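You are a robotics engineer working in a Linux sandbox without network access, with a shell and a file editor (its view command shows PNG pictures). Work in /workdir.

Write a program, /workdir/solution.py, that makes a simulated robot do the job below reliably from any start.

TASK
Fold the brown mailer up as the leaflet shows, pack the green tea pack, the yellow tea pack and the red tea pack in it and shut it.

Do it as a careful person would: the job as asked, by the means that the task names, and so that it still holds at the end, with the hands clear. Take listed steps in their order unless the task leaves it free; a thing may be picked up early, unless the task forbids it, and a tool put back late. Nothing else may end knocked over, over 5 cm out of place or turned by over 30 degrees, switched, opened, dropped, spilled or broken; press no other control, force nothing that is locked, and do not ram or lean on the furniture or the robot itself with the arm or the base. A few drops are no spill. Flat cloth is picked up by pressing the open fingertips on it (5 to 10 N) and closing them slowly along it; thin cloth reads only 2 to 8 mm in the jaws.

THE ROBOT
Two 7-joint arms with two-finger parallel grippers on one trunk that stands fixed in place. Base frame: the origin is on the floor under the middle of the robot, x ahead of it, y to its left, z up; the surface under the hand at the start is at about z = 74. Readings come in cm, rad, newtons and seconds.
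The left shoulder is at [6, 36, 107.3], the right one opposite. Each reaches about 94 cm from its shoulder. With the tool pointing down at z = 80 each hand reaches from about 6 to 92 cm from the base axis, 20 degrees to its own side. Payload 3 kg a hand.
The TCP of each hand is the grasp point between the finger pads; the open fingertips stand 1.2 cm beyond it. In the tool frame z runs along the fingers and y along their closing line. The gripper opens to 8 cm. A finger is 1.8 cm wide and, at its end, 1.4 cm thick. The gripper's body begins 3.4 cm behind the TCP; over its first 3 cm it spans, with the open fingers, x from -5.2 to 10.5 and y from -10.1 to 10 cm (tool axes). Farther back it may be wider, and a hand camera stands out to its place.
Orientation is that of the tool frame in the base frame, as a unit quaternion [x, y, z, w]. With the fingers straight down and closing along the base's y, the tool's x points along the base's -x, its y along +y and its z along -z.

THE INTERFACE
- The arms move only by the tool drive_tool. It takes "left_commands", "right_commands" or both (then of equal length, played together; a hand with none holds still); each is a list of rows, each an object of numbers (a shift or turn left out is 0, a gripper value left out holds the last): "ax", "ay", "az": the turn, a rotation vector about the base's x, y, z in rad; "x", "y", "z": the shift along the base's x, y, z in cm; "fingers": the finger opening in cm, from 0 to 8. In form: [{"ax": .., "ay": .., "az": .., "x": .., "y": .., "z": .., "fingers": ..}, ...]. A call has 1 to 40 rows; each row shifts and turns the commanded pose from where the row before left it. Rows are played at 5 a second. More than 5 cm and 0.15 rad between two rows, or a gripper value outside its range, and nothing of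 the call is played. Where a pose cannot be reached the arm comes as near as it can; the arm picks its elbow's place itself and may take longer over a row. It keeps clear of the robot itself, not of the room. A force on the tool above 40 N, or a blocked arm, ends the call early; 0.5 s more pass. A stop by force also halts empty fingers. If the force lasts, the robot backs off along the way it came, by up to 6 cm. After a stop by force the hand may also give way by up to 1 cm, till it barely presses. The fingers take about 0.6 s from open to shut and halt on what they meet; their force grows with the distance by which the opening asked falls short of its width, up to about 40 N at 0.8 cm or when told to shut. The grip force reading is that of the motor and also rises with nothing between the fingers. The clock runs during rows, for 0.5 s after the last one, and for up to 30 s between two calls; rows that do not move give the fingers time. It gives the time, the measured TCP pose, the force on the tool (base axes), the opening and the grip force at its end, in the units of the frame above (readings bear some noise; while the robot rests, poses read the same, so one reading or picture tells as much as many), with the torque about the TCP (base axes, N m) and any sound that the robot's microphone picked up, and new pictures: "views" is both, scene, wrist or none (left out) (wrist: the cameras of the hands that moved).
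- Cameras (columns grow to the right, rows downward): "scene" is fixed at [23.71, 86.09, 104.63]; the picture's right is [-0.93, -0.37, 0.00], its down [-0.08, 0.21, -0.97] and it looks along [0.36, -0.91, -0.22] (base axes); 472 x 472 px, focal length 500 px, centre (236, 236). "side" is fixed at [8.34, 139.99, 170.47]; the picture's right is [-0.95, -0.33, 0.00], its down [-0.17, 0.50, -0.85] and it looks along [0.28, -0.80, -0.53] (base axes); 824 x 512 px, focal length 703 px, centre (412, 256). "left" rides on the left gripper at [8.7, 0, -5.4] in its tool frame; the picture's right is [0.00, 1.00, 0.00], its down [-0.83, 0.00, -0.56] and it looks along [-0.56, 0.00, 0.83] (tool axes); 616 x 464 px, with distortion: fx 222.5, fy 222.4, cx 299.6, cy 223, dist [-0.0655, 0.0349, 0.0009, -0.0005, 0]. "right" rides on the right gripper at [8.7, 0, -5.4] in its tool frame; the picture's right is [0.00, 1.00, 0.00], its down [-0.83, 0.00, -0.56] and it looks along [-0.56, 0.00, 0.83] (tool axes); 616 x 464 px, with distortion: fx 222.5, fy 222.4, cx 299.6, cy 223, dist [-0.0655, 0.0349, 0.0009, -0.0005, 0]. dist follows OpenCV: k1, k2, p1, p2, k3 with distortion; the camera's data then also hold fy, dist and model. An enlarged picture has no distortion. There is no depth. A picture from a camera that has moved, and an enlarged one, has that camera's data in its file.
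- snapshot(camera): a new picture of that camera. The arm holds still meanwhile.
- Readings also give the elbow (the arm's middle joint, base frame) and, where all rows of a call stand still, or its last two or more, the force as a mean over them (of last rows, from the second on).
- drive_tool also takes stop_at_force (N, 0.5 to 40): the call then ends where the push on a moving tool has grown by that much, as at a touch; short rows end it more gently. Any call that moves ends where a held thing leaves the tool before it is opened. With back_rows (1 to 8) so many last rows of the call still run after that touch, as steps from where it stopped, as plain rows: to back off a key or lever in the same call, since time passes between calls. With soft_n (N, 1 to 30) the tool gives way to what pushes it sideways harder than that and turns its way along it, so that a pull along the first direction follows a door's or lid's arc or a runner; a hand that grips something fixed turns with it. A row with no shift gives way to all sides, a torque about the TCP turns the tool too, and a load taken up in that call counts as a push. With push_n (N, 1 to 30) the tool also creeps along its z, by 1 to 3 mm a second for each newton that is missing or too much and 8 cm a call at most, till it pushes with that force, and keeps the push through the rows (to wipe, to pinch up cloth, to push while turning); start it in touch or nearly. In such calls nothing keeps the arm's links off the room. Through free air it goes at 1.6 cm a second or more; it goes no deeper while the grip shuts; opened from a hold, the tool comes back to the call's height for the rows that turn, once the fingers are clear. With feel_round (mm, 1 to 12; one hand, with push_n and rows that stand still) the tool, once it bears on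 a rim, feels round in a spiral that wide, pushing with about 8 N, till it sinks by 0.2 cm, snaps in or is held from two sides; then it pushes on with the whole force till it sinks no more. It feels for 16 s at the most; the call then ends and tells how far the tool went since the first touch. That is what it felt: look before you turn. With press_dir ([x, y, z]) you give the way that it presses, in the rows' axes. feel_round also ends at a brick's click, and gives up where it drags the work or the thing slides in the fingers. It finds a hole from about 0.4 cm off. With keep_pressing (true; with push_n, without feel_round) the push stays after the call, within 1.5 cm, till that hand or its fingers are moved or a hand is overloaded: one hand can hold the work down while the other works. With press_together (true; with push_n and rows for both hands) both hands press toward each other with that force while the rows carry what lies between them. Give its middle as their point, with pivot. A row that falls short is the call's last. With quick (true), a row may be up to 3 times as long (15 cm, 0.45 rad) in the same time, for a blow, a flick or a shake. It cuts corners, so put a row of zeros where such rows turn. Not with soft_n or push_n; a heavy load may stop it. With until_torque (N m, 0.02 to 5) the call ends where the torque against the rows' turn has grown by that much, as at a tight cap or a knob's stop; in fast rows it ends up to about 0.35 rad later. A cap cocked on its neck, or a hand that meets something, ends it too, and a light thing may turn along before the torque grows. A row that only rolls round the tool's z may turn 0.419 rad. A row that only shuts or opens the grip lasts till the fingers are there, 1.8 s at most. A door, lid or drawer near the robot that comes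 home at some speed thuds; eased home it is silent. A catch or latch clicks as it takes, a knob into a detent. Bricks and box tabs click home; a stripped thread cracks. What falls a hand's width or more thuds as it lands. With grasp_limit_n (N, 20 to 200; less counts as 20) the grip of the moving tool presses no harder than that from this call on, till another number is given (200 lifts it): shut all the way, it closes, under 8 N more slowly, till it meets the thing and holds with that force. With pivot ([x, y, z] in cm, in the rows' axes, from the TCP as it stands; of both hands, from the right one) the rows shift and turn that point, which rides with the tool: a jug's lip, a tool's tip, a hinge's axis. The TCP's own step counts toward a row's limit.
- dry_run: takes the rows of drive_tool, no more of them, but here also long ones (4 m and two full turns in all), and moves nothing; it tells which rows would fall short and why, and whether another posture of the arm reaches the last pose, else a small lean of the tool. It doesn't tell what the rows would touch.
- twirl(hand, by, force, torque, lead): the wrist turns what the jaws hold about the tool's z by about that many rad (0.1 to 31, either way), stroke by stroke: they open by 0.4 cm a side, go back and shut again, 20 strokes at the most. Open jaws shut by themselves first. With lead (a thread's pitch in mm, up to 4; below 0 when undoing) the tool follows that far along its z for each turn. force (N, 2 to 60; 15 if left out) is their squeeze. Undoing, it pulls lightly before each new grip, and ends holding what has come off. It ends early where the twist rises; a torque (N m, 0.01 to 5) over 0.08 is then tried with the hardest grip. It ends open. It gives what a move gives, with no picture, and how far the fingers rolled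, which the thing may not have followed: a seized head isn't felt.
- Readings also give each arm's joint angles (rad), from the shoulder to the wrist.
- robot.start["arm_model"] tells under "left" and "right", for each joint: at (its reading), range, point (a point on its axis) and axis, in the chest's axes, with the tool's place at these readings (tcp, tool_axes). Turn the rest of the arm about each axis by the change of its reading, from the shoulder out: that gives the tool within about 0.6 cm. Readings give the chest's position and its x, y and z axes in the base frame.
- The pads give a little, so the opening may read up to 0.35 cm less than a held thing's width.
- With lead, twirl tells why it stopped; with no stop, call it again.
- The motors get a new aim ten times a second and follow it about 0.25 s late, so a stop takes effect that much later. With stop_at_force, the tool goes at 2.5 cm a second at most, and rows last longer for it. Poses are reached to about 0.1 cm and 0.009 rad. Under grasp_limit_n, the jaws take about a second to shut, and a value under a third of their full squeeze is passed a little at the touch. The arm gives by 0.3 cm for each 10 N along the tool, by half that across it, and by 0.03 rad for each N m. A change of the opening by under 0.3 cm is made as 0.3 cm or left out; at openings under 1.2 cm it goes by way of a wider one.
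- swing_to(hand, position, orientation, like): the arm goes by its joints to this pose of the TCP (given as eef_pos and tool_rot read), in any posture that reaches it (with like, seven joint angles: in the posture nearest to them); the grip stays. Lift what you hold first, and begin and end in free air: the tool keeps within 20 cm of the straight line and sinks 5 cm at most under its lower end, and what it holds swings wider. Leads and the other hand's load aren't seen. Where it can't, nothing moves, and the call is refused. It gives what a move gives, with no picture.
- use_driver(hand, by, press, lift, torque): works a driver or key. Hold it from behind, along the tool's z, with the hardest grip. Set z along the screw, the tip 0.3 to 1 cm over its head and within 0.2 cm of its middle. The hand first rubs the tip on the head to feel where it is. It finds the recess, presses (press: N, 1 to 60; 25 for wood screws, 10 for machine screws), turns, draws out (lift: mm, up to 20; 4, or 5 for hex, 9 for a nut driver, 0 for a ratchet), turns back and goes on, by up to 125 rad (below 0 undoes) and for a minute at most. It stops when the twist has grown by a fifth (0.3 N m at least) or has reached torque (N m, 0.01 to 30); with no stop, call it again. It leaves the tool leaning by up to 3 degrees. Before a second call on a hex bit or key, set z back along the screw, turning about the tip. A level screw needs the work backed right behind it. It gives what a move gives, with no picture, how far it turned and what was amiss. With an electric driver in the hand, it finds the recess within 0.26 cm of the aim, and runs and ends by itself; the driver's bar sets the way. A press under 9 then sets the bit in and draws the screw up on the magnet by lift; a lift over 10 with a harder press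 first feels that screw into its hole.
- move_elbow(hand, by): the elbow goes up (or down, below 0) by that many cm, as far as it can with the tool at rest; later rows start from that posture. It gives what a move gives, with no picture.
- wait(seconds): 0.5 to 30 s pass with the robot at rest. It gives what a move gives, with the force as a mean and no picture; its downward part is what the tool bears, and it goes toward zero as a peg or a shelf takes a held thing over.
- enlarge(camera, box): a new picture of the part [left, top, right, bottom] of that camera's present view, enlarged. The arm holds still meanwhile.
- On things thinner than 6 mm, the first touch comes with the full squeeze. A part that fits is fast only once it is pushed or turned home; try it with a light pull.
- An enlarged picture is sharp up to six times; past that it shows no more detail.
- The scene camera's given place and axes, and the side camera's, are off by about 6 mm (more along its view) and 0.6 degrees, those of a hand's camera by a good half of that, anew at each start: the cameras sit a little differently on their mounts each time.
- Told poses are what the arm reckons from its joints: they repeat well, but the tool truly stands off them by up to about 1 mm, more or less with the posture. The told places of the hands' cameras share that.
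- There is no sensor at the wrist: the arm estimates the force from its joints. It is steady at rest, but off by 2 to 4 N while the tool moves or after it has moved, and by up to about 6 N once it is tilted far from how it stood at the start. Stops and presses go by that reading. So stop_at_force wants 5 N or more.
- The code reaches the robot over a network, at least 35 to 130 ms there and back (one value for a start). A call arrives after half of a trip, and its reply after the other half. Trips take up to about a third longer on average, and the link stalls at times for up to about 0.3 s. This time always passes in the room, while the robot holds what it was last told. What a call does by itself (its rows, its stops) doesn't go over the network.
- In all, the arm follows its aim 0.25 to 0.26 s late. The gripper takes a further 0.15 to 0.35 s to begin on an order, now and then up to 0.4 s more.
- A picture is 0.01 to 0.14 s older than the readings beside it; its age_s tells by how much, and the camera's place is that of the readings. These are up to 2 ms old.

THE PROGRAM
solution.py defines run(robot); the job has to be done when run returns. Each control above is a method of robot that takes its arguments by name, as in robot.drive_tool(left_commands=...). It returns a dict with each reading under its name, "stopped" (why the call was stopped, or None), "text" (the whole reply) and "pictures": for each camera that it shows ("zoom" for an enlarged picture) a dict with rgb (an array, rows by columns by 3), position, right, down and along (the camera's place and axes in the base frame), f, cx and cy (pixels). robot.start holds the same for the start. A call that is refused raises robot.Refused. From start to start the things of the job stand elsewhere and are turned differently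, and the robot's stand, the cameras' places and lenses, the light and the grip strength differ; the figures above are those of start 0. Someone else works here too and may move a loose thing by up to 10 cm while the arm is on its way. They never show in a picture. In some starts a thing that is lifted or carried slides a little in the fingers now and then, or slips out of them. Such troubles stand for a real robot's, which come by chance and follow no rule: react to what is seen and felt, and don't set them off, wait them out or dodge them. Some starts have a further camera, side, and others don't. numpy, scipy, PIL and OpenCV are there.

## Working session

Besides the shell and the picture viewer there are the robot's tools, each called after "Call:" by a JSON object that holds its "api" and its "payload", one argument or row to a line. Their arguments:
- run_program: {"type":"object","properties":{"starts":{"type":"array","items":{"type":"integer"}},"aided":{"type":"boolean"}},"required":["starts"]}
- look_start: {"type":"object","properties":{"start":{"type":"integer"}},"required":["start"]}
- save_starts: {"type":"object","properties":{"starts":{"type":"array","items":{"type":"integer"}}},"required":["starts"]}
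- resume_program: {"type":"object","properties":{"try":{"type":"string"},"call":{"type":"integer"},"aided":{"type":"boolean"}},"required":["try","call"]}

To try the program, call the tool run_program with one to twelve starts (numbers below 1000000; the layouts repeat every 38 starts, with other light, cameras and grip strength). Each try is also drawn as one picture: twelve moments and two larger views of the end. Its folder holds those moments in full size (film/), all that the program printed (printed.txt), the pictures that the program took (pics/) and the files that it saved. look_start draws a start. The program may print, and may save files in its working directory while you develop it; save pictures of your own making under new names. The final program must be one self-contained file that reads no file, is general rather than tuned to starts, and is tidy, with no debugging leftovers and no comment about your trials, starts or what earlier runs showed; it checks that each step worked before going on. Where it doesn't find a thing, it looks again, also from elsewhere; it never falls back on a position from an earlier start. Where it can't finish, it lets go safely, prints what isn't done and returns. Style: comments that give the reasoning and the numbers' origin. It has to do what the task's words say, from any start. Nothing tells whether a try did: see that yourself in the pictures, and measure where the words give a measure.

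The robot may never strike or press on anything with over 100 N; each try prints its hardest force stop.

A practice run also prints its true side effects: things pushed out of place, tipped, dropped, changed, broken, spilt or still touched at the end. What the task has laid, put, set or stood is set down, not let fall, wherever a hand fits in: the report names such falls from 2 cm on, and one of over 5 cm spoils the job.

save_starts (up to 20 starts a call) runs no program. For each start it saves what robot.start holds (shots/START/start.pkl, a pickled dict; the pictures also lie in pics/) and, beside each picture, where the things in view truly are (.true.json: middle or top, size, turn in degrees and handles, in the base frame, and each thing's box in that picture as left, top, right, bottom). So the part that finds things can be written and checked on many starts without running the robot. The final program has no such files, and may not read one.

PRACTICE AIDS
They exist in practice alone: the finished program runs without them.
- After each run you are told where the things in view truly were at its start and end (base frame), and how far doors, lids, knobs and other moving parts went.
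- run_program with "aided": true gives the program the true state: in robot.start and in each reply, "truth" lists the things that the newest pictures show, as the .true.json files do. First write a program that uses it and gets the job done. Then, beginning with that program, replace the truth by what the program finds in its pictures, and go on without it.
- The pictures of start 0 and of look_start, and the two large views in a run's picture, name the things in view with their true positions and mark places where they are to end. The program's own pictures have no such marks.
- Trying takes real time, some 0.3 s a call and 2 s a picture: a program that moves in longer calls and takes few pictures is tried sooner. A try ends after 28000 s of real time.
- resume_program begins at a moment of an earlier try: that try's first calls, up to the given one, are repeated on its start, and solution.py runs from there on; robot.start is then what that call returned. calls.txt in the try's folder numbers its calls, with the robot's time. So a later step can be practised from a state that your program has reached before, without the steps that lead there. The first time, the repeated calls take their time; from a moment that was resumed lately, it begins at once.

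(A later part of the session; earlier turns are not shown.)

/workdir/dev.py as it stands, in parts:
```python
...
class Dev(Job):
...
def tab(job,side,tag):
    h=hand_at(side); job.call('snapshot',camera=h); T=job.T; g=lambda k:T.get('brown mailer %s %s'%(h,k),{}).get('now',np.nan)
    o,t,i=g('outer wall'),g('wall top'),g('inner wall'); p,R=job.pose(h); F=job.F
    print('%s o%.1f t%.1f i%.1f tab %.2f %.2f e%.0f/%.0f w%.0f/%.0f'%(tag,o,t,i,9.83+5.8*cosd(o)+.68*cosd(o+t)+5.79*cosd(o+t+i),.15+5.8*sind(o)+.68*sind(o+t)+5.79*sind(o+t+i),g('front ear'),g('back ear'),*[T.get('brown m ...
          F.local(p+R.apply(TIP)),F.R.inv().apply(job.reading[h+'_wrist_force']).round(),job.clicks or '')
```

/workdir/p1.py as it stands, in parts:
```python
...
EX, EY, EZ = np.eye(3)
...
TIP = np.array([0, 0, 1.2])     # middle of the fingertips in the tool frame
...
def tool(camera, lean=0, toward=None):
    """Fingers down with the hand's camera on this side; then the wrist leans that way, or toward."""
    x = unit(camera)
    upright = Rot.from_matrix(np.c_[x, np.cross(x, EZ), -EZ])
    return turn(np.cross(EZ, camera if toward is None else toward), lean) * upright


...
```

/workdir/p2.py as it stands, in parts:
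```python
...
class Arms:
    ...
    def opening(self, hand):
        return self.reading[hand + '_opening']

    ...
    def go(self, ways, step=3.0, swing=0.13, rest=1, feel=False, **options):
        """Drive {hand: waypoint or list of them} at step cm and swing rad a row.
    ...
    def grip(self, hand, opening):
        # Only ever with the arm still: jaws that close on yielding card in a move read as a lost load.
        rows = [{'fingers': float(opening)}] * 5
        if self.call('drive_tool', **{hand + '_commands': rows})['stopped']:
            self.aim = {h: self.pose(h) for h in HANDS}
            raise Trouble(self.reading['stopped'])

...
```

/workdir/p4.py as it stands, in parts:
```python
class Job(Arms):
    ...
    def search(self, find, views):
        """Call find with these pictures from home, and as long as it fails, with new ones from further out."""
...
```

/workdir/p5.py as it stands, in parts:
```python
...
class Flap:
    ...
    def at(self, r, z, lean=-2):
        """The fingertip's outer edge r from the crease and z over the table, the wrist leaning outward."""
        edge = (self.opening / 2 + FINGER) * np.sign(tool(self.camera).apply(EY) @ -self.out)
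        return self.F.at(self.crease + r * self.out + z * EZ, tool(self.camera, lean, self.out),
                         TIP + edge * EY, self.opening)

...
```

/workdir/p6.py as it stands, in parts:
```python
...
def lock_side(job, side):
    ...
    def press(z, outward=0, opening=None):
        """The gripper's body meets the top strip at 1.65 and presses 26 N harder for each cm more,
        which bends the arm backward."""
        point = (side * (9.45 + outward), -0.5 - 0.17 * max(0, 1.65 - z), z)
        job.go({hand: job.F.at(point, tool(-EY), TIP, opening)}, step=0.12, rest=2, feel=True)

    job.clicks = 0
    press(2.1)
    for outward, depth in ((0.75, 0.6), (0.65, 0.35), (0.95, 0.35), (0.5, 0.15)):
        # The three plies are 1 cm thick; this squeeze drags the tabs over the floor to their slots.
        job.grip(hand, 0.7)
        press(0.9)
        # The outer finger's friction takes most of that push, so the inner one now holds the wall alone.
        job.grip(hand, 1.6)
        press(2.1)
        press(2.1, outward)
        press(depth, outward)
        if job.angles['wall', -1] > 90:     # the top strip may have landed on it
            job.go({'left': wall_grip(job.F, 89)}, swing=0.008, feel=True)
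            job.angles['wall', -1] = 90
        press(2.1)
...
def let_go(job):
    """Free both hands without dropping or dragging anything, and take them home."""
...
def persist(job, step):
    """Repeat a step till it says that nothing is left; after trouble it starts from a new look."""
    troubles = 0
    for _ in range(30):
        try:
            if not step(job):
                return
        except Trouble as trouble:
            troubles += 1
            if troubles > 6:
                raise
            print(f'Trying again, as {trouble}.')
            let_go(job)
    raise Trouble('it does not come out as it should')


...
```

```bash
cd /workdir && python - <<'E'
import glob,re
for d in sorted(glob.glob('runs/11[5-7]_*')+glob.glob('runs/122_*')):
    try: L=open(d+'/notes.txt').read().split('\n')
    except: continue
    B={int(b.split()[0]):b for b in open(d+'/log.txt').read().split('#### ')[1:]}
    g=lambda n,k:eval(re.search(r'^'+k+r': (.*)$',B[n],re.M)[1])
    out=[]
    for l in L:
        if '>> lock_side' in l:
            n=int(l.split()[0]); h='right' if l.split()[-1]=='1' else 'left'
            out.append('%s o %.2f %.2f  ff %.0f %.0f Fz %.0f'%(h[0],g(n+2,h+'_opening'),g(n+3,h+'_opening'),g(n+2,h+'_finger_force'),g(n+3,h+'_finger_force'),g(n+3,h+'_wrist_force')[2]))
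            if h=='right': out.append('pinch %.0f'%g(n+2,'left_finger_force'))
    q=[l for l in L if 'locate' in l and 'off' in l]
    n0=next(int(l.split()[0]) for l in L if '>> raise_walls' in l)
    last=[l for l in q if int(l.split()[0])<=n0][-1]
    print(d[5:],*out,re.search(r'off \[.*?\] \S+',last)[0],sep=' | ')
E
```

```text
115_start18 | r o 0.91 0.91  ff 27 28 Fz 28 | pinch 43 | l o 0.94 0.94  ff 21 22 Fz 27 | off [-0.1  -0.04] -0.4
115_start21 | r o 0.90 0.90  ff 22 21 Fz 25 | pinch 34 | l o 0.93 0.93  ff 11 11 Fz 17 | off [ 0.09 -0.08] 0.4
115_start22 | r o 0.93 0.96  ff 14 6 Fz 19 | pinch 22 | l o 1.44 1.04  ff 16 17 Fz 2 | off [ 0.04 -0.09] 0.0
115_start23 | r o 1.66 1.59  ff 19 17 Fz 30 | pinch 22 | l o 1.41 1.11  ff 16 13 Fz 19 | off [-0.09 -0.08] -0.1
115_start24 | r o 0.92 0.92  ff 22 23 Fz 27 | pinch 37 | l o 0.92 0.93  ff 20 21 Fz 25 | off [-0.16 -0.23] -0.5
115_start27 | r o 0.93 0.93  ff 7 7 Fz 17 | pinch 22 | l o 1.02 0.93  ff 8 6 Fz 16 | off [-0.19 -0.21] 0.0
115_start28 | r o 0.94 0.94  ff 9 9 Fz 18 | pinch 20 | l o 0.99 0.94  ff 8 7 Fz 16 | off [-0.03 -0.14] -0.1
115_start29 | r o 0.90 0.92  ff 21 22 Fz 24 | pinch 32 | l o 0.94 0.94  ff 10 9 Fz 16 | off [-0.02  0.11] 0.1
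116_start30 | r o 0.92 0.92  ff 10 10 Fz 20 | pinch 36 | l o 0.92 0.92  ff 15 23 Fz 18 | off [-0.01 -0.07] 0.4
116_start31 | r o 0.91 0.91  ff 28 28 Fz 28 | pinch 43 | l o 0.91 0.94  ff 15 16 Fz 17 | off [ 0.02 -0.11] 0.5
116_start32 | r o 0.91 0.94  ff 13 13 Fz 21 | pinch 29 | l o 0.94 0.94  ff 6 11 Fz 18 | off [ 0.03 -0.06] -0.0
116_start33 | r o 0.92 0.92  ff 7 7 Fz 21 | pinch 25 | l o 1.01 0.95  ff 11 9 Fz 14 | off [ 0.12 -0.23] 0.1
116_start34 | r o 0.92 0.92  ff 24 25 Fz 29 | pinch 39 | l o 0.94 0.94  ff 15 16 Fz 22 | off [ 0.01 -0.08] -0.6
116_start35 | r o 0.91 0.91  ff 27 26 Fz 29 | pinch 42 | l o 0.94 0.94  ff 21 21 Fz 26 | off [-0.06 -0.03] -0.3
116_start36 | r o 0.92 0.94  ff 17 9 Fz 18 | pinch 27 | l o 0.92 0.94  ff 14 14 Fz 17 | off [ 0.12 -0.02] -0.0
116_start37 | r o 0.91 0.91  ff 22 22 Fz 25 | pinch 33 | l o 0.99 0.95  ff 15 11 Fz 13 | off [-0.02 -0.2 ] -0.2
117_start39 | r o 0.91 0.94  ff 12 13 Fz 19 | pinch 41 | l o 0.91 0.91  ff 27 26 Fz 28 | off [ 0.11 -0.18] -0.1
117_start41 | r o 0.92 0.92  ff 9 9 Fz 23 | pinch 31 | l o 0.92 0.94  ff 8 9 Fz 16 | off [-0.   -0.07] -0.2
117_start42 | r o 0.92 0.92  ff 25 25 Fz 30 | pinch 40 | l o 0.92 0.92  ff 16 16 Fz 20 | off [-0.02 -0.01] -0.3
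117_start43 | r o 0.90 0.90  ff 28 28 Fz 30 | pinch 43 | l o 0.93 0.93  ff 10 11 Fz 16 | off [-0.07 -0.03] -0.1
117_start44 | r o 1.46 0.93  ff 20 12 Fz 17 | pinch 30 | l o 0.93 0.93  ff 10 9 Fz 14 | off [-0.12 -0.04] 0.0
117_start45 | r o 0.93 0.95  ff 22 10 Fz 17 | pinch 33 | l o 0.90 0.95  ff 21 10 Fz 14 | off [-0.08 -0.14] 0.5
117_start46 | r o 1.43 0.93  ff 22 11 Fz 21 | pinch 27 | l o 0.93 0.93  ff 18 11 Fz 15 | off [-0.04  0.01] 0.0
117_start47 | r o 0.92 0.93  ff 22 10 Fz 21 | pinch 34 | l o 0.93 0.94  ff 10 10 Fz 14 | off [-0.15 -0.07] -0.4
117_start48 | r o 0.93 0.93  ff 11 11 Fz 22 | pinch 36 | l o 0.90 0.93  ff 24 12 Fz 16 | off [ 0.02 -0.08] 0.3
117_start49 | r o 0.92 0.92  ff 11 10 Fz 22 | pinch 37 | l o 0.92 0.92  ff 18 18 Fz 21 | off [ 0.03 -0.09] 0.4
122_start50 | r o 0.93 0.93  ff 24 24 Fz 29 | pinch 36 | l o 0.93 0.93  ff 15 14 Fz 19 | off [ 0.12 -0.01] -0.6
122_start52 | r o 1.72 1.63  ff 21 19 Fz 32 | pinch 23 | l o 1.58 1.54  ff 19 18 Fz 29 | off [0.02 0.03] -0.5
122_start54 | r o 1.46 1.04  ff 19 13 Fz 23 | pinch 26 | l o 0.94 0.94  ff 13 13 Fz 18 | off [0.05 0.02] 0.2
122_start57 | r o 0.91 0.91  ff 22 22 Fz 28 | pinch 34 | l o 0.92 0.94  ff 14 14 Fz 19 | off [ 0.01 -0.04] -0.3
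122_start63 | r o 0.92 0.92  ff 12 11 Fz 18 | pinch 22 | l o 1.45 0.94  ff 14 7 Fz 12 | off [ 0.01 -0.1 ] 0.4
122_start64 | r o 0.90 0.90  ff 20 20 Fz 23 | pinch 31 | l o 0.94 0.94  ff 21 12 Fz 17 | off [-0.01 -0.19] 0.0
```

```bash
cd /workdir && cat > e.py <<'E'
def run(robot):
    job=Dev(robot); side=1; hand='right'
    def press(z, outward=0, opening=None):
        point = (side * (9.45 + outward), -0.5 - 0.17 * max(0, 1.65 - z), z)
        job.go({hand: job.F.at(point, tool(-EY), TIP, opening)}, step=0.12, rest=2, feel=True)
    def t(tag): tab(job,side,tag+' %.2f'%job.opening(hand))
    t('start')
    job.grip(hand,0.7); t('sq')
    press(2.6); t('lift')
    press(2.1); t('back')
    press(0.9); t('press')
    job.grip(hand,1.6); t('open')
    press(2.1); press(2.1,.75); t('out'); press(.6,.75); t('press2'); press(2.1); t('end')
E
./mk res 122_start52 185 e.py
```

```text
(no output)
```

Call:
{"api": "resume_program", "payload": {
  "try": "122_start52",
  "call": 185,
  "aided": true
}}

```text
start 52: the program ran to its end; ended at 386 s after 18 calls; force stops 0; side effects: parcel front is still touched; parcel left front ear is still touched; parcel left back ear is still touched; picture: runs/123_start52/film.png
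truly, at the start (base frame, cm): brown mailer middle [48.5, 5.3, 74.1], turned -79.0 degrees; green tea pack middle [55.4, 38.1, 75.5], turned 157.0 degrees; brown mailer inside top [48.9, 5.4, 74.3], turned -79.0 degrees; yellow tea pack middle [67.5, -29.4, 75.5], turned -40.0 degrees; red tea pack middle [49.3, -30.8, 75.5], turned -65.0 degrees; brown mailer left inner wall middle [44.8, 24.1, 74.1], turned to 0.0 degrees (shut 90.0, open 0.0); brown mailer left wall top middle [45.4, 21.0, 74.1], turned to 0.0 degrees (shut 90.0, open 0.0); brown mailer left outer wall middle [46.1, 17.8, 74.1], turned to -0.0 degrees (shut 90.0, open 0.0); brown mailer left back ear middle [54.7, 18.8, 74.1], turned to 0.0 degrees (shut 90.0, open 0.0); brown mailer left front ear middle [37.7, 15.5, 74.1], turned to -0.0 degrees (shut 90.0, open 0.0); brown mailer left lid wing middle [63.7, 19.3, 74.1], turned to 0.0 degrees (shut 90.0, open 0.0); brown mailer back wall middle [57.2, 7.0, 74.1], turned to -0.0 degrees (shut 90.0, open 0.0); brown mailer lid middle [65.7, 8.7, 74.1], turned to -0.0 degrees (shut 90.0, open 0.0); brown mailer front wall middle [39.9, 3.6, 74.1], turned to 0.0 degrees (shut 90.0, open 0.0); brown mailer tuck flap middle [73.8, 10.3, 74.1], turned to -0.0 degrees (shut 90.0, open 0.0); brown mailer right inner wall middle [52.3, -13.5, 74.1], turned to 0.0 degrees (shut 90.0, open 0.0)
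truly, at the end (base frame, cm): brown mailer middle [51.3, 0.4, 74.2], turned -105.0 degrees; green tea pack middle [55.4, 38.1, 75.5], turned 157.0 degrees; brown mailer inside top [51.7, 0.3, 74.4], turned -105.0 degrees; yellow tea pack middle [67.5, -29.4, 75.5], turned -40.0 degrees; red tea pack middle [51.2, -33.0, 75.5], turned -64.0 degrees; brown mailer right inner wall middle [49.1, -8.4, 77.2], turned to 90.2 degrees (shut 90.0, open 0.0); brown mailer right outer wall middle [48.9, -9.1, 77.1], turned to 89.5 degrees (shut 90.0, open 0.0); brown mailer right front ear middle [45.8, -8.0, 77.0], turned to 89.5 degrees (shut 90.0, open 0.0); brown mailer right wall top middle [49.0, -8.8, 80.0], turned to 89.1 degrees (shut 90.0, open 0.0); brown mailer left front ear middle [48.7, 13.6, 77.1], turned to 0.0 degrees (shut 90.0, open 0.0); brown mailer right back ear middle [52.3, -9.6, 77.1], turned to 89.6 degrees (shut 90.0, open 0.0); brown mailer left outer wall middle [54.5, 12.8, 74.2], turned to 0.7 degrees (shut 90.0, open 0.0); brown mailer front wall middle [45.7, 1.9, 77.2], turned to 91.0 degrees (shut 90.0, open 0.0); brown mailer left back ear middle [57.1, 8.7, 77.1], turned to 91.6 degrees (shut 90.0, open 0.0); brown mailer left wall top middle [55.4, 15.9, 74.3], turned to 0.0 degrees (shut 90.0, open 0.0); brown mailer right lid wing middle [55.0, -11.7, 85.8], turned to 0.3 degrees (shut 90.0, open 0.0)
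truly, parts that move: brown mailer left inner wall turns from 90 (shut) to 0 (open) degrees: 0 at the start, 0 to 0.1 on the way, 0 at the end; brown mailer left wall top turns from 90 (shut) to 0 (open) degrees: 0 at the start, 0 to 0 on the way, 0 at the end; brown mailer left outer wall turns from 90 (shut) to 0 (open) degrees: -0 at the start, -0 to 0.7 on the way, 0.7 at the end; brown mailer left back ear turns from 90 (shut) to 0 (open) degrees: 0 at the start, 0 to 158.5 on the way, 91.6 at the end; brown mailer left front ear turns from 90 (shut) to 0 (open) degrees: -0 at the start, -0 to -0 on the way, 0 at the end; brown mailer left lid wing turns from 90 (shut) to 0 (open) degrees: 0 at the start, 0 to 0.1 on the way, 0.1 at the end; brown mailer back wall turns from 90 (shut) to 0 (open) degrees: -0 at the start, -0 to 87.1 on the way, 87 at the end; brown mailer lid turns from 90 (shut) to 0 (open) degrees: -0 at the start, -0 to -0 on the way, -0 at the end
start 5.99 o90.4 t99.2 i45.9 tab 5.84 1.06 e90/90 w91/nan [ 9.34 -0.42  2.14] [-2. -0.  2.] 
sq 1.54 o90.3 t73.7 i96.6 tab 8.20 0.43 e90/90 w91/nan [ 9.33 -0.52  2.2 ] [-3. -3.  3.] 
lift 1.01 o89.9 t69.4 i108.8 tab 9.01 0.40 e90/90 w91/nan [ 9.54 -0.55  2.48] [-1. -0. -1.] 
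back 0.98 o90.3 t68.8 i109.9 tab 9.06 0.40 e90/90 w91/nan [ 9.53 -0.5   2.21] [-2. -3.  7.] 
press 0.94 o90.1 t80.8 i99.5 tab 9.19 0.27 e90/90 w91/nan [ 9.52 -0.41  1.49] [ 0. -1. 18.] 2
open 1.64 o89.9 t80.9 i98.3 tab 9.08 0.27 e90/90 w91/nan [ 9.53 -0.44  1.57] [-3.  1.  4.] 2
out 1.74 o89.6 t87.1 i93.3 tab 9.19 0.20 e90/90 w91/nan [10.08 -0.56  1.98] [-7. -1.  0.] 2
press2 1.70 o89.6 t90.2 i90.2 tab 9.19 0.16 e90/90 w91/nan [10.06 -0.56  1.4 ] [-8. -5. 25.] 2
end 1.64 o89.5 t89.1 i90.2 tab 9.08 0.18 e90/90 w91/nan [ 9.46 -0.53  1.96] [-3.  1. -0.] 2
```

```bash
cd /workdir && python - <<'E'
s=open('p6.py').read()
s=s.replace("""    for outward, depth in ((0.75, 0.6), (0.65, 0.35), (0.95, 0.35), (0.5, 0.15)):
        # The three plies are 1 cm thick; this squeeze drags the tabs over the floor to their slots.
        job.grip(hand, 0.7)
        press(0.9)
""","""    for outward, depth in ((0.75, 0.6), (0.65, 0.35), (0.95, 0.35), (0.5, 0.15)) * 2:
        # The three plies are 1 cm thick; this squeeze drags the tabs over the floor to their slots.
        job.grip(hand, 0.7)
        if job.opening(hand) > 1.15:    # they stick, so take their weight off the floor
            press(2.6)
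        press(0.9)
""")
s=s.replace("""        except Trouble as trouble:
            let_go(job)
            print(f'Stopped""","""        except Exception as trouble:    # whatever it was, the hands have to come free
            let_go(job)
            print(f'Stopped""")
open('p6.py','w').write(s)
E
./mk; python -c "import ast;ast.parse(open('solution.py').read())"; mkdir -p old/c14; cp p?.py dev.py old/c14/
```

```text
(no output)
```

Call:
{"api": "run_program", "payload": {
  "starts": [1000,1001,1002,1003,1004,1005,1006,1007,1008,1009,1010,1011]
}}

```text
start 1000: the program ran to its end; ended at 912 s after 471 calls; force stops 0; side effects: none; picture: runs/124_start1000/film.png
truly, at the start (base frame, cm): brown mailer middle [61.3, 7.0, 74.1], turned -63.0 degrees; green tea pack middle [80.7, 35.6, 75.5], turned 84.0 degrees; brown mailer inside top [61.7, 7.1, 74.3], turned -63.0 degrees; yellow tea pack middle [56.1, -28.1, 75.5], turned 88.0 degrees; red tea pack middle [57.0, -21.4, 75.5], turned 88.0 degrees; brown mailer right front ear middle [59.2, -7.8, 74.1], turned to -0.0 degrees (shut 90.0, open 0.0); brown mailer right inner wall middle [70.2, -10.0, 74.1], turned to 0.0 degrees (shut 90.0, open 0.0); brown mailer right wall top middle [68.7, -7.2, 74.1], turned to 0.0 degrees (shut 90.0, open 0.0); brown mailer right outer wall middle [67.2, -4.4, 74.1], turned to -0.0 degrees (shut 90.0, open 0.0); brown mailer front wall middle [53.5, 2.9, 74.1], turned to 0.0 degrees (shut 90.0, open 0.0); brown mailer left inner wall middle [52.5, 24.0, 74.1], turned to 0.0 degrees (shut 90.0, open 0.0); brown mailer left wall top middle [53.9, 21.1, 74.1], turned to 0.0 degrees (shut 90.0, open 0.0); brown mailer left outer wall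 middle [55.4, 18.3, 74.1], turned to -0.0 degrees (shut 90.0, open 0.0); brown mailer right back ear middle [74.6, 0.2, 74.1], turned to 0.0 degrees (shut 90.0, open 0.0); brown mailer left back ear middle [63.4, 21.7, 74.1], turned to 0.0 degrees (shut 90.0, open 0.0); brown mailer left front ear middle [48.0, 13.7, 74.1], turned to -0.0 degrees (shut 90.0, open 0.0)
truly, at the end (base frame, cm): brown mailer middle [54.8, -0.9, 74.1], turned -103.0 degrees; green tea pack middle [56.3, 5.0, 75.8], turned 77.0 degrees; brown mailer inside top [55.2, -0.9, 74.3], turned -103.0 degrees; yellow tea pack middle [55.4, 1.0, 75.8], turned 78.0 degrees; red tea pack middle [54.1, -5.0, 75.8], turned 77.0 degrees; brown mailer right wall top middle [52.7, -10.1, 80.0], turned to 88.4 degrees (shut 90.0, open 0.0); brown mailer left wall top middle [56.9, 8.4, 80.0], turned to 88.8 degrees (shut 90.0, open 0.0); brown mailer right outer wall middle [52.6, -10.5, 77.1], turned to 89.5 degrees (shut 90.0, open 0.0); brown mailer right lid wing middle [52.9, -9.2, 77.7], turned to 92.9 degrees (shut 90.0, open 0.0); brown mailer right inner wall middle [52.8, -9.8, 77.1], turned to 90.9 degrees (shut 90.0, open 0.0); brown mailer right back ear middle [55.8, -10.8, 76.9], turned to 89.5 degrees (shut 90.0, open 0.0); brown mailer right front ear middle [49.4, -9.4, 77.0], turned to 89.5 degrees (shut 90.0, open 0.0); brown mailer left front ear middle [53.7, 9.2, 77.0], turned to 89.5 degrees (shut 90.0, open 0.0); brown mailer left outer wall middle [57.0, 8.8, 77.1], turned to 89.5 degrees (shut 90.0, open 0.0); brown mailer left lid wing middle [56.7, 7.6, 77.7], turned to 92.0 degrees (shut 90.0, open 0.0); brown mailer left inner wall middle [56.8, 8.1, 77.1], turned to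 90.5 degrees (shut 90.0, open 0.0)
truly, parts that move: brown mailer right front ear turns from 90 (shut) to 0 (open) degrees: -0 at the start, -0 to 158.3 on the way, 89.5 at the end; brown mailer right inner wall turns from 90 (shut) to 0 (open) degrees: 0 at the start, 0 to 111.2 on the way, 90.9 at the end; brown mailer right wall top turns from 90 (shut) to 0 (open) degrees: 0 at the start, 0 to 90.1 on the way, 88.4 at the end; brown mailer right outer wall turns from 90 (shut) to 0 (open) degrees: -0 at the start, -0 to 90.3 on the way, 89.5 at the end; brown mailer front wall turns from 90 (shut) to 0 (open) degrees: 0 at the start, -0.2 to 91.9 on the way, 89.2 at the end; brown mailer left inner wall turns from 90 (shut) to 0 (open) degrees: 0 at the start, 0 to 109 on the way, 90.5 at the end; brown mailer left wall top turns from 90 (shut) to 0 (open) degrees: 0 at the start, 0 to 99.3 on the way, 88.8 at the end; brown mailer left outer wall turns from 90 (shut) to 0 (open) degrees: -0 at the start, -0 to 90.5 on the way, 89.5 at the end
The mailer is folded, packed and shut.

start 1001: the program ran to its end; ended at 882 s after 440 calls; force stops 0; side effects: none; picture: runs/124_start1001/film.png
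truly, at the start (base frame, cm): brown mailer middle [58.1, -1.9, 74.1], turned -85.0 degrees; green tea pack middle [57.3, 26.9, 75.5], turned 72.0 degrees; brown mailer inside top [58.5, -1.9, 74.3], turned -85.0 degrees; yellow tea pack middle [66.4, -37.0, 75.5], turned 53.0 degrees; red tea pack middle [78.6, -23.9, 75.5], turned 179.0 degrees; brown mailer right inner wall middle [59.6, -21.0, 74.1], turned to 0.0 degrees (shut 90.0, open 0.0); brown mailer right front ear middle [50.4, -14.7, 74.1], turned to -0.0 degrees (shut 90.0, open 0.0); brown mailer right wall top middle [59.4, -17.8, 74.1], turned to 0.0 degrees (shut 90.0, open 0.0); brown mailer left inner wall middle [56.5, 17.2, 74.1], turned to 0.0 degrees (shut 90.0, open 0.0); brown mailer left wall top middle [56.8, 14.0, 74.1], turned to 0.0 degrees (shut 90.0, open 0.0); brown mailer right outer wall middle [59.1, -14.6, 74.1], turned to -0.0 degrees (shut 90.0, open 0.0); brown mailer left outer wall middle [57.0, 10.8, 74.1], turned to -0.0 degrees (shut 90.0, open 0.0); brown mailer left back ear middle [65.7, 10.9, 74.1], turned to 0.0 degrees (shut 90.0, open 0.0); brown mailer left front ear middle [48.4, 9.5, 74.1], turned to -0.0 degrees (shut 90.0, open 0.0); brown mailer right back ear middle [67.7, -13.3, 74.1], turned to 0.0 degrees (shut 90.0, open 0.0); brown mailer left lid wing middle [74.7, 10.3, 74.1], turned to 0.0 degrees (shut 90.0, open 0.0)
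truly, at the end (base frame, cm): brown mailer middle [54.4, -0.3, 74.1], turned -103.0 degrees; green tea pack middle [55.7, 5.2, 75.8], turned 77.0 degrees; brown mailer inside top [54.8, -0.4, 74.3], turned -103.0 degrees; yellow tea pack middle [54.7, 1.2, 75.8], turned 77.0 degrees; brown mailer right wall top middle [52.2, -9.6, 80.0], turned to 87.8 degrees (shut 90.0, open 0.0); brown mailer left wall top middle [56.5, 9.0, 80.0], turned to 88.9 degrees (shut 90.0, open 0.0); brown mailer right outer wall middle [52.1, -9.9, 77.1], turned to 89.5 degrees (shut 90.0, open 0.0); brown mailer right lid wing middle [52.4, -8.6, 77.7], turned to 93.6 degrees (shut 90.0, open 0.0); brown mailer right back ear middle [55.4, -10.3, 76.9], turned to 89.5 degrees (shut 90.0, open 0.0); brown mailer right inner wall middle [52.3, -9.2, 77.1], turned to 91.5 degrees (shut 90.0, open 0.0); brown mailer left front ear middle [53.3, 9.7, 77.0], turned to 89.5 degrees (shut 90.0, open 0.0); brown mailer right front ear middle [49.0, -8.8, 77.0], turned to 89.5 degrees (shut 90.0, open 0.0); brown mailer left outer wall middle [56.6, 9.3, 77.1], turned to 89.5 degrees (shut 90.0, open 0.0); brown mailer left lid wing middle [56.3, 8.1, 77.7], turned to 91.8 degrees (shut 90.0, open 0.0); brown mailer left inner wall middle [56.4, 8.6, 77.1], turned to 90.4 degrees (shut 90.0, open 0.0); brown mailer left back ear middle [59.7, 8.2, 76.9], turned to 89.5 degrees (shut 90.0, open 0.0)
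truly, parts that move: brown mailer right inner wall turns from 90 (shut) to 0 (open) degrees: 0 at the start, 0 to 111 on the way, 91.5 at the end; brown mailer right front ear turns from 90 (shut) to 0 (open) degrees: -0 at the start, -0 to 155.1 on the way, 89.5 at the end; brown mailer right wall top turns from 90 (shut) to 0 (open) degrees: 0 at the start, 0 to 89.5 on the way, 87.8 at the end; brown mailer left inner wall turns from 90 (shut) to 0 (open) degrees: 0 at the start, 0 to 106.6 on the way, 90.4 at the end; brown mailer left wall top turns from 90 (shut) to 0 (open) degrees: 0 at the start, 0 to 98.2 on the way, 88.9 at the end; brown mailer right outer wall turns from 90 (shut) to 0 (open) degrees: -0 at the start, -0 to 90.3 on the way, 89.5 at the end; brown mailer left outer wall turns from 90 (shut) to 0 (open) degrees: -0 at the start, -0 to 90.3 on the way, 89.5 at the end; brown mailer left back ear turns from 90 (shut) to 0 (open) degrees: 0 at the start, 0 to 158.2 on the way, 89.5 at the end
The mailer is folded, packed and shut.

start 1002: the program ran to its end; ended at 840 s after 423 calls; force stops 0; side effects: none; picture: runs/124_start1002/film.png
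truly, at the start (base frame, cm): brown mailer middle [48.5, 5.3, 74.1], turned -79.0 degrees; green tea pack middle [55.4, 38.1, 75.5], turned 157.0 degrees; brown mailer inside top [48.9, 5.4, 74.3], turned -79.0 degrees; yellow tea pack middle [67.5, -29.4, 75.5], turned -40.0 degrees; red tea pack middle [49.3, -30.8, 75.5], turned -65.0 degrees; brown mailer left back ear middle [54.7, 18.8, 74.1], turned to 0.0 degrees (shut 90.0, open 0.0); brown mailer left outer wall middle [46.1, 17.8, 74.1], turned to -0.0 degrees (shut 90.0, open 0.0); brown mailer left wall top middle [45.4, 21.0, 74.1], turned to 0.0 degrees (shut 90.0, open 0.0); brown mailer back wall middle [57.2, 7.0, 74.1], turned to -0.0 degrees (shut 90.0, open 0.0); brown mailer left inner wall middle [44.8, 24.1, 74.1], turned to 0.0 degrees (shut 90.0, open 0.0); brown mailer left lid wing middle [63.7, 19.3, 74.1], turned to 0.0 degrees (shut 90.0, open 0.0); brown mailer left front ear middle [37.7, 15.5, 74.1], turned to -0.0 degrees (shut 90.0, open 0.0); brown mailer lid middle [65.7, 8.7, 74.1], turned to -0.0 degrees (shut 90.0, open 0.0); brown mailer front wall middle [39.9, 3.6, 74.1], turned to 0.0 degrees (shut 90.0, open 0.0); brown mailer right inner wall middle [52.3, -13.5, 74.1], turned to 0.0 degrees (shut 90.0, open 0.0); brown mailer right wall top middle [51.7, -10.4, 74.1], turned to 0.0 degrees (shut 90.0, open 0.0)
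truly, at the end (base frame, cm): brown mailer middle [54.5, -0.9, 74.1], turned -104.0 degrees; green tea pack middle [56.0, 4.8, 75.8], turned -104.0 degrees; brown mailer inside top [54.9, -1.0, 74.3], turned -104.0 degrees; red tea pack middle [53.5, -5.1, 75.8], turned -104.0 degrees; brown mailer right wall top middle [52.2, -10.2, 80.0], turned to 88.6 degrees (shut 90.0, open 0.0); brown mailer left wall top middle [56.8, 8.3, 80.0], turned to 89.6 degrees (shut 90.0, open 0.0); brown mailer right outer wall middle [52.1, -10.5, 77.1], turned to 89.5 degrees (shut 90.0, open 0.0); brown mailer right lid wing middle [52.4, -9.3, 77.6], turned to 91.8 degrees (shut 90.0, open 0.0); brown mailer right back ear middle [55.3, -11.0, 76.9], turned to 89.5 degrees (shut 90.0, open 0.0); brown mailer right inner wall middle [52.3, -9.8, 77.1], turned to 90.7 degrees (shut 90.0, open 0.0); brown mailer right front ear middle [49.0, -9.4, 77.0], turned to 89.5 degrees (shut 90.0, open 0.0); brown mailer left front ear middle [53.5, 9.1, 77.0], turned to 89.5 degrees (shut 90.0, open 0.0); brown mailer left outer wall middle [56.8, 8.6, 77.1], turned to 89.5 degrees (shut 90.0, open 0.0); brown mailer left lid wing middle [56.5, 7.4, 77.6], turned to 93.5 degrees (shut 90.0, open 0.0); brown mailer left inner wall middle [56.7, 7.9, 77.1], turned to 89.7 degrees (shut 90.0, open 0.0); brown mailer left back ear middle [59.9, 7.5, 76.9], turned to 89.5 degrees (shut 90.0, open 0.0)
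truly, parts that move: brown mailer left back ear turns from 90 (shut) to 0 (open) degrees: 0 at the start, 0 to 158.5 on the way, 89.5 at the end; brown mailer left outer wall turns from 90 (shut) to 0 (open) degrees: -0 at the start, -0 to 90.1 on the way, 89.5 at the end; brown mailer left wall top turns from 90 (shut) to 0 (open) degrees: 0 at the start, 0 to 97.2 on the way, 89.6 at the end; brown mailer back wall turns from 90 (shut) to 0 (open) degrees: -0 at the start, -0 to 91.3 on the way, 91.1 at the end; brown mailer left inner wall turns from 90 (shut) to 0 (open) degrees: 0 at the start, 0 to 101.7 on the way, 89.7 at the end; brown mailer left lid wing turns from 90 (shut) to 0 (open) degrees: 0 at the start, 0 to 159.7 on the way, 93.5 at the end; brown mailer left front ear turns from 90 (shut) to 0 (open) degrees: -0 at the start, -0.5 to 158.4 on the way, 89.5 at the end; brown mailer lid turns from 90 (shut) to 0 (open) degrees: -0 at the start, -1.8 to 90.7 on the way, 90.7 at the end
The mailer is folded, packed and shut.

start 1003: the program ran to its end; ended at 874 s after 430 calls; force stops 0; side effects: none; picture: runs/124_start1003/film.png
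truly, at the start (base frame, cm): brown mailer middle [47.0, -11.9, 74.1], turned -61.0 degrees; green tea pack middle [62.5, 20.8, 75.5], turned -22.0 degrees; brown mailer inside top [47.4, -11.8, 74.3], turned -61.0 degrees; yellow tea pack middle [49.7, -44.4, 75.5], turned 116.0 degrees; red tea pack middle [64.1, -38.6, 75.5], turned 160.0 degrees; brown mailer left lid wing middle [57.2, 6.0, 74.1], turned to 0.0 degrees (shut 90.0, open 0.0); brown mailer tuck flap middle [69.5, 0.5, 74.1], turned to -0.0 degrees (shut 90.0, open 0.0); brown mailer lid middle [62.3, -3.5, 74.1], turned to -0.0 degrees (shut 90.0, open 0.0); brown mailer left back ear middle [48.8, 2.8, 74.1], turned to 0.0 degrees (shut 90.0, open 0.0); brown mailer back wall middle [54.7, -7.7, 74.1], turned to -0.0 degrees (shut 90.0, open 0.0); brown mailer right inner wall middle [56.3, -28.7, 74.1], turned to 0.0 degrees (shut 90.0, open 0.0); brown mailer right front ear middle [45.3, -26.7, 74.1], turned to -0.0 degrees (shut 90.0, open 0.0); brown mailer right wall top middle [54.7, -25.9, 74.1], turned to 0.0 degrees (shut 90.0, open 0.0); brown mailer left outer wall middle [40.9, -0.8, 74.1], turned to -0.0 degrees (shut 90.0, open 0.0); brown mailer left wall top middle [39.3, 2.1, 74.1], turned to 0.0 degrees (shut 90.0, open 0.0); brown mailer right outer wall middle [53.2, -23.1, 74.1], turned to -0.0 degrees (shut 90.0, open 0.0)
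truly, at the end (base frame, cm): brown mailer middle [54.5, -0.4, 74.1], turned -104.0 degrees; green tea pack middle [56.0, 5.1, 75.8], turned 76.0 degrees; brown mailer inside top [54.9, -0.5, 74.3], turned -104.0 degrees; yellow tea pack middle [54.8, 1.0, 75.8], turned 76.0 degrees; red tea pack middle [53.4, -4.5, 75.8], turned 76.0 degrees; brown mailer right wall top middle [52.3, -9.7, 80.0], turned to 88.3 degrees (shut 90.0, open 0.0); brown mailer left wall top middle [56.8, 8.8, 80.0], turned to 88.0 degrees (shut 90.0, open 0.0); brown mailer right outer wall middle [52.2, -10.0, 77.1], turned to 89.5 degrees (shut 90.0, open 0.0); brown mailer right lid wing middle [52.5, -8.8, 77.6], turned to 92.7 degrees (shut 90.0, open 0.0); brown mailer right back ear middle [55.4, -10.4, 76.9], turned to 89.5 degrees (shut 90.0, open 0.0); brown mailer right inner wall middle [52.3, -9.3, 77.1], turned to 91.0 degrees (shut 90.0, open 0.0); brown mailer left front ear middle [53.6, 9.6, 77.0], turned to 89.5 degrees (shut 90.0, open 0.0); brown mailer right front ear middle [49.0, -8.9, 77.0], turned to 89.5 degrees (shut 90.0, open 0.0); brown mailer left outer wall middle [56.9, 9.1, 77.1], turned to 89.5 degrees (shut 90.0, open 0.0); brown mailer left lid wing middle [56.6, 8.0, 77.6], turned to 91.1 degrees (shut 90.0, open 0.0); brown mailer left inner wall middle [56.7, 8.5, 77.1], turned to 91.3 degrees (shut 90.0, open 0.0)
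truly, parts that move: brown mailer left lid wing turns from 90 (shut) to 0 (open) degrees: 0 at the start, 0 to 155.6 on the way, 91.1 at the end; brown mailer tuck flap turns from 90 (shut) to 0 (open) degrees: -0 at the start, -0.6 to 113 on the way, 88.4 at the end; brown mailer lid turns from 90 (shut) to 0 (open) degrees: -0 at the start, -1.2 to 91.1 on the way, 91.1 at the end; brown mailer left back ear turns from 90 (shut) to 0 (open) degrees: 0 at the start, 0 to 157.7 on the way, 89.5 at the end; brown mailer back wall turns from 90 (shut) to 0 (open) degrees: -0 at the start, -0 to 91.3 on the way, 91 at the end; brown mailer right inner wall turns from 90 (shut) to 0 (open) degrees: 0 at the start, 0 to 108.9 on the way, 91 at the end; brown mailer right front ear turns from 90 (shut) to 0 (open) degrees: -0 at the start, -0 to 157.1 on the way, 89.5 at the end; brown mailer right wall top turns from 90 (shut) to 0 (open) degrees: 0 at the start, 0 to 90.2 on the way, 88.3 at the end
The mailer is folded, packed and shut.

start 1004: the program ran to its end; ended at 913 s after 439 calls; force stops 0; side effects: none; picture: runs/124_start1004/film.png
truly, at the start (base frame, cm): brown mailer middle [58.0, -5.7, 74.1], turned 42.0 degrees; green tea pack middle [60.2, 28.7, 75.5], turned -18.0 degrees; brown mailer inside top [57.8, -5.4, 74.3], turned 42.0 degrees; yellow tea pack middle [47.9, -35.2, 75.5], turned 132.0 degrees; red tea pack middle [61.1, -38.3, 75.5], turned 17.0 degrees; brown mailer right lid wing middle [54.4, 14.6, 74.1], turned to 0.0 degrees (shut 90.0, open 0.0); brown mailer right back ear middle [61.2, 8.9, 74.1], turned to 0.0 degrees (shut 90.0, open 0.0); brown mailer lid middle [46.4, 7.3, 74.1], turned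 to -0.0 degrees (shut 90.0, open 0.0); brown mailer back wall middle [52.1, 0.9, 74.1], turned to -0.0 degrees (shut 90.0, open 0.0); brown mailer tuck flap middle [40.8, 13.5, 74.1], turned to -0.0 degrees (shut 90.0, open 0.0); brown mailer right outer wall middle [67.5, 2.8, 74.1], turned to -0.0 degrees (shut 90.0, open 0.0); brown mailer right wall top middle [69.9, 5.0, 74.1], turned to 0.0 degrees (shut 90.0, open 0.0); brown mailer left lid wing middle [38.2, 0.2, 74.1], turned to 0.0 degrees (shut 90.0, open 0.0); brown mailer right inner wall middle [72.3, 7.1, 74.1], turned to 0.0 degrees (shut 90.0, open 0.0); brown mailer left back ear middle [43.2, -7.3, 74.1], turned to 0.0 degrees (shut 90.0, open 0.0); brown mailer right front ear middle [72.8, -4.0, 74.1], turned to -0.0 degrees (shut 90.0, open 0.0)
truly, at the end (base frame, cm): brown mailer middle [53.9, -0.6, 74.1], turned -106.0 degrees; green tea pack middle [55.8, 5.0, 75.8], turned 73.0 degrees; brown mailer inside top [54.3, -0.7, 74.3], turned -106.0 degrees; yellow tea pack middle [54.4, 1.1, 75.8], turned 74.0 degrees; red tea pack middle [52.7, -4.7, 75.8], turned -107.0 degrees; brown mailer right wall top middle [51.3, -9.8, 80.0], turned to 88.1 degrees (shut 90.0, open 0.0); brown mailer left wall top middle [56.5, 8.5, 80.0], turned to 90.1 degrees (shut 90.0, open 0.0); brown mailer right outer wall middle [51.2, -10.1, 77.1], turned to 89.5 degrees (shut 90.0, open 0.0); brown mailer right back ear middle [54.4, -10.6, 76.9], turned to 89.5 degrees (shut 90.0, open 0.0); brown mailer right lid wing middle [51.5, -8.9, 77.6], turned to 91.5 degrees (shut 90.0, open 0.0); brown mailer right inner wall middle [51.4, -9.4, 77.1], turned to 91.1 degrees (shut 90.0, open 0.0); brown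 mailer left front ear middle [53.3, 9.4, 77.0], turned to 89.5 degrees (shut 90.0, open 0.0); brown mailer right front ear middle [48.1, -8.8, 77.0], turned to 89.5 degrees (shut 90.0, open 0.0); brown mailer left outer wall middle [56.6, 8.9, 77.1], turned to 89.5 degrees (shut 90.0, open 0.0); brown mailer left lid wing middle [56.2, 7.6, 77.6], turned to 93.8 degrees (shut 90.0, open 0.0); brown mailer left inner wall middle [56.4, 8.2, 77.1], turned to 89.2 degrees (shut 90.0, open 0.0)
truly, parts that move: brown mailer right lid wing turns from 90 (shut) to 0 (open) degrees: 0 at the start, 0 to 156.3 on the way, 91.5 at the end; brown mailer right back ear turns from 90 (shut) to 0 (open) degrees: 0 at the start, 0 to 158.8 on the way, 89.5 at the end; brown mailer lid turns from 90 (shut) to 0 (open) degrees: -0 at the start, -1.8 to 90.9 on the way, 90.9 at the end; brown mailer back wall turns from 90 (shut) to 0 (open) degrees: -0 at the start, -0.2 to 91.3 on the way, 91.2 at the end; brown mailer tuck flap turns from 90 (shut) to 0 (open) degrees: -0 at the start, -0.3 to 112.5 on the way, 88.7 at the end; brown mailer right outer wall turns from 90 (shut) to 0 (open) degrees: -0 at the start, -0 to 90.3 on the way, 89.5 at the end; brown mailer right wall top turns from 90 (shut) to 0 (open) degrees: 0 at the start, 0 to 90 on the way, 88.1 at the end; brown mailer left lid wing turns from 90 (shut) to 0 (open) degrees: 0 at the start, 0 to 160.2 on the way, 93.8 at the end
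The mailer is folded, packed and shut.

start 1005: the program ran to its end; ended at 891 s after 439 calls; force stops 0; side effects: none; picture: runs/124_start1005/film.png
truly, at the start (base frame, cm): brown mailer middle [50.2, 6.8, 74.1], turned -86.0 degrees; green tea pack middle [48.0, 37.8, 75.5], turned -171.0 degrees; brown mailer inside top [50.6, 6.8, 74.3], turned -86.0 degrees; yellow tea pack middle [64.1, -25.7, 75.5], turned 89.0 degrees; red tea pack middle [67.5, -16.0, 75.5], turned -171.0 degrees; brown mailer right inner wall middle [51.6, -12.4, 74.1], turned to 0.0 degrees (shut 90.0, open 0.0); brown mailer left back ear middle [58.0, 19.4, 74.1], turned to 0.0 degrees (shut 90.0, open 0.0); brown mailer right wall top middle [51.4, -9.2, 74.1], turned to 0.0 degrees (shut 90.0, open 0.0); brown mailer left wall top middle [49.1, 22.7, 74.1], turned to 0.0 degrees (shut 90.0, open 0.0); brown mailer left lid wing middle [67.0, 18.8, 74.1], turned to 0.0 degrees (shut 90.0, open 0.0); brown mailer left inner wall middle [48.9, 25.9, 74.1], turned to 0.0 degrees (shut 90.0, open 0.0); brown mailer left outer wall middle [49.3, 19.5, 74.1], turned to -0.0 degrees (shut 90.0, open 0.0); brown mailer right outer wall middle [51.1, -6.0, 74.1], turned to -0.0 degrees (shut 90.0, open 0.0); brown mailer right back ear middle [59.7, -4.7, 74.1], turned to 0.0 degrees (shut 90.0, open 0.0); brown mailer right front ear middle [42.4, -5.9, 74.1], turned to -0.0 degrees (shut 90.0, open 0.0); brown mailer back wall middle [59.0, 7.4, 74.1], turned to -0.0 degrees (shut 90.0, open 0.0)
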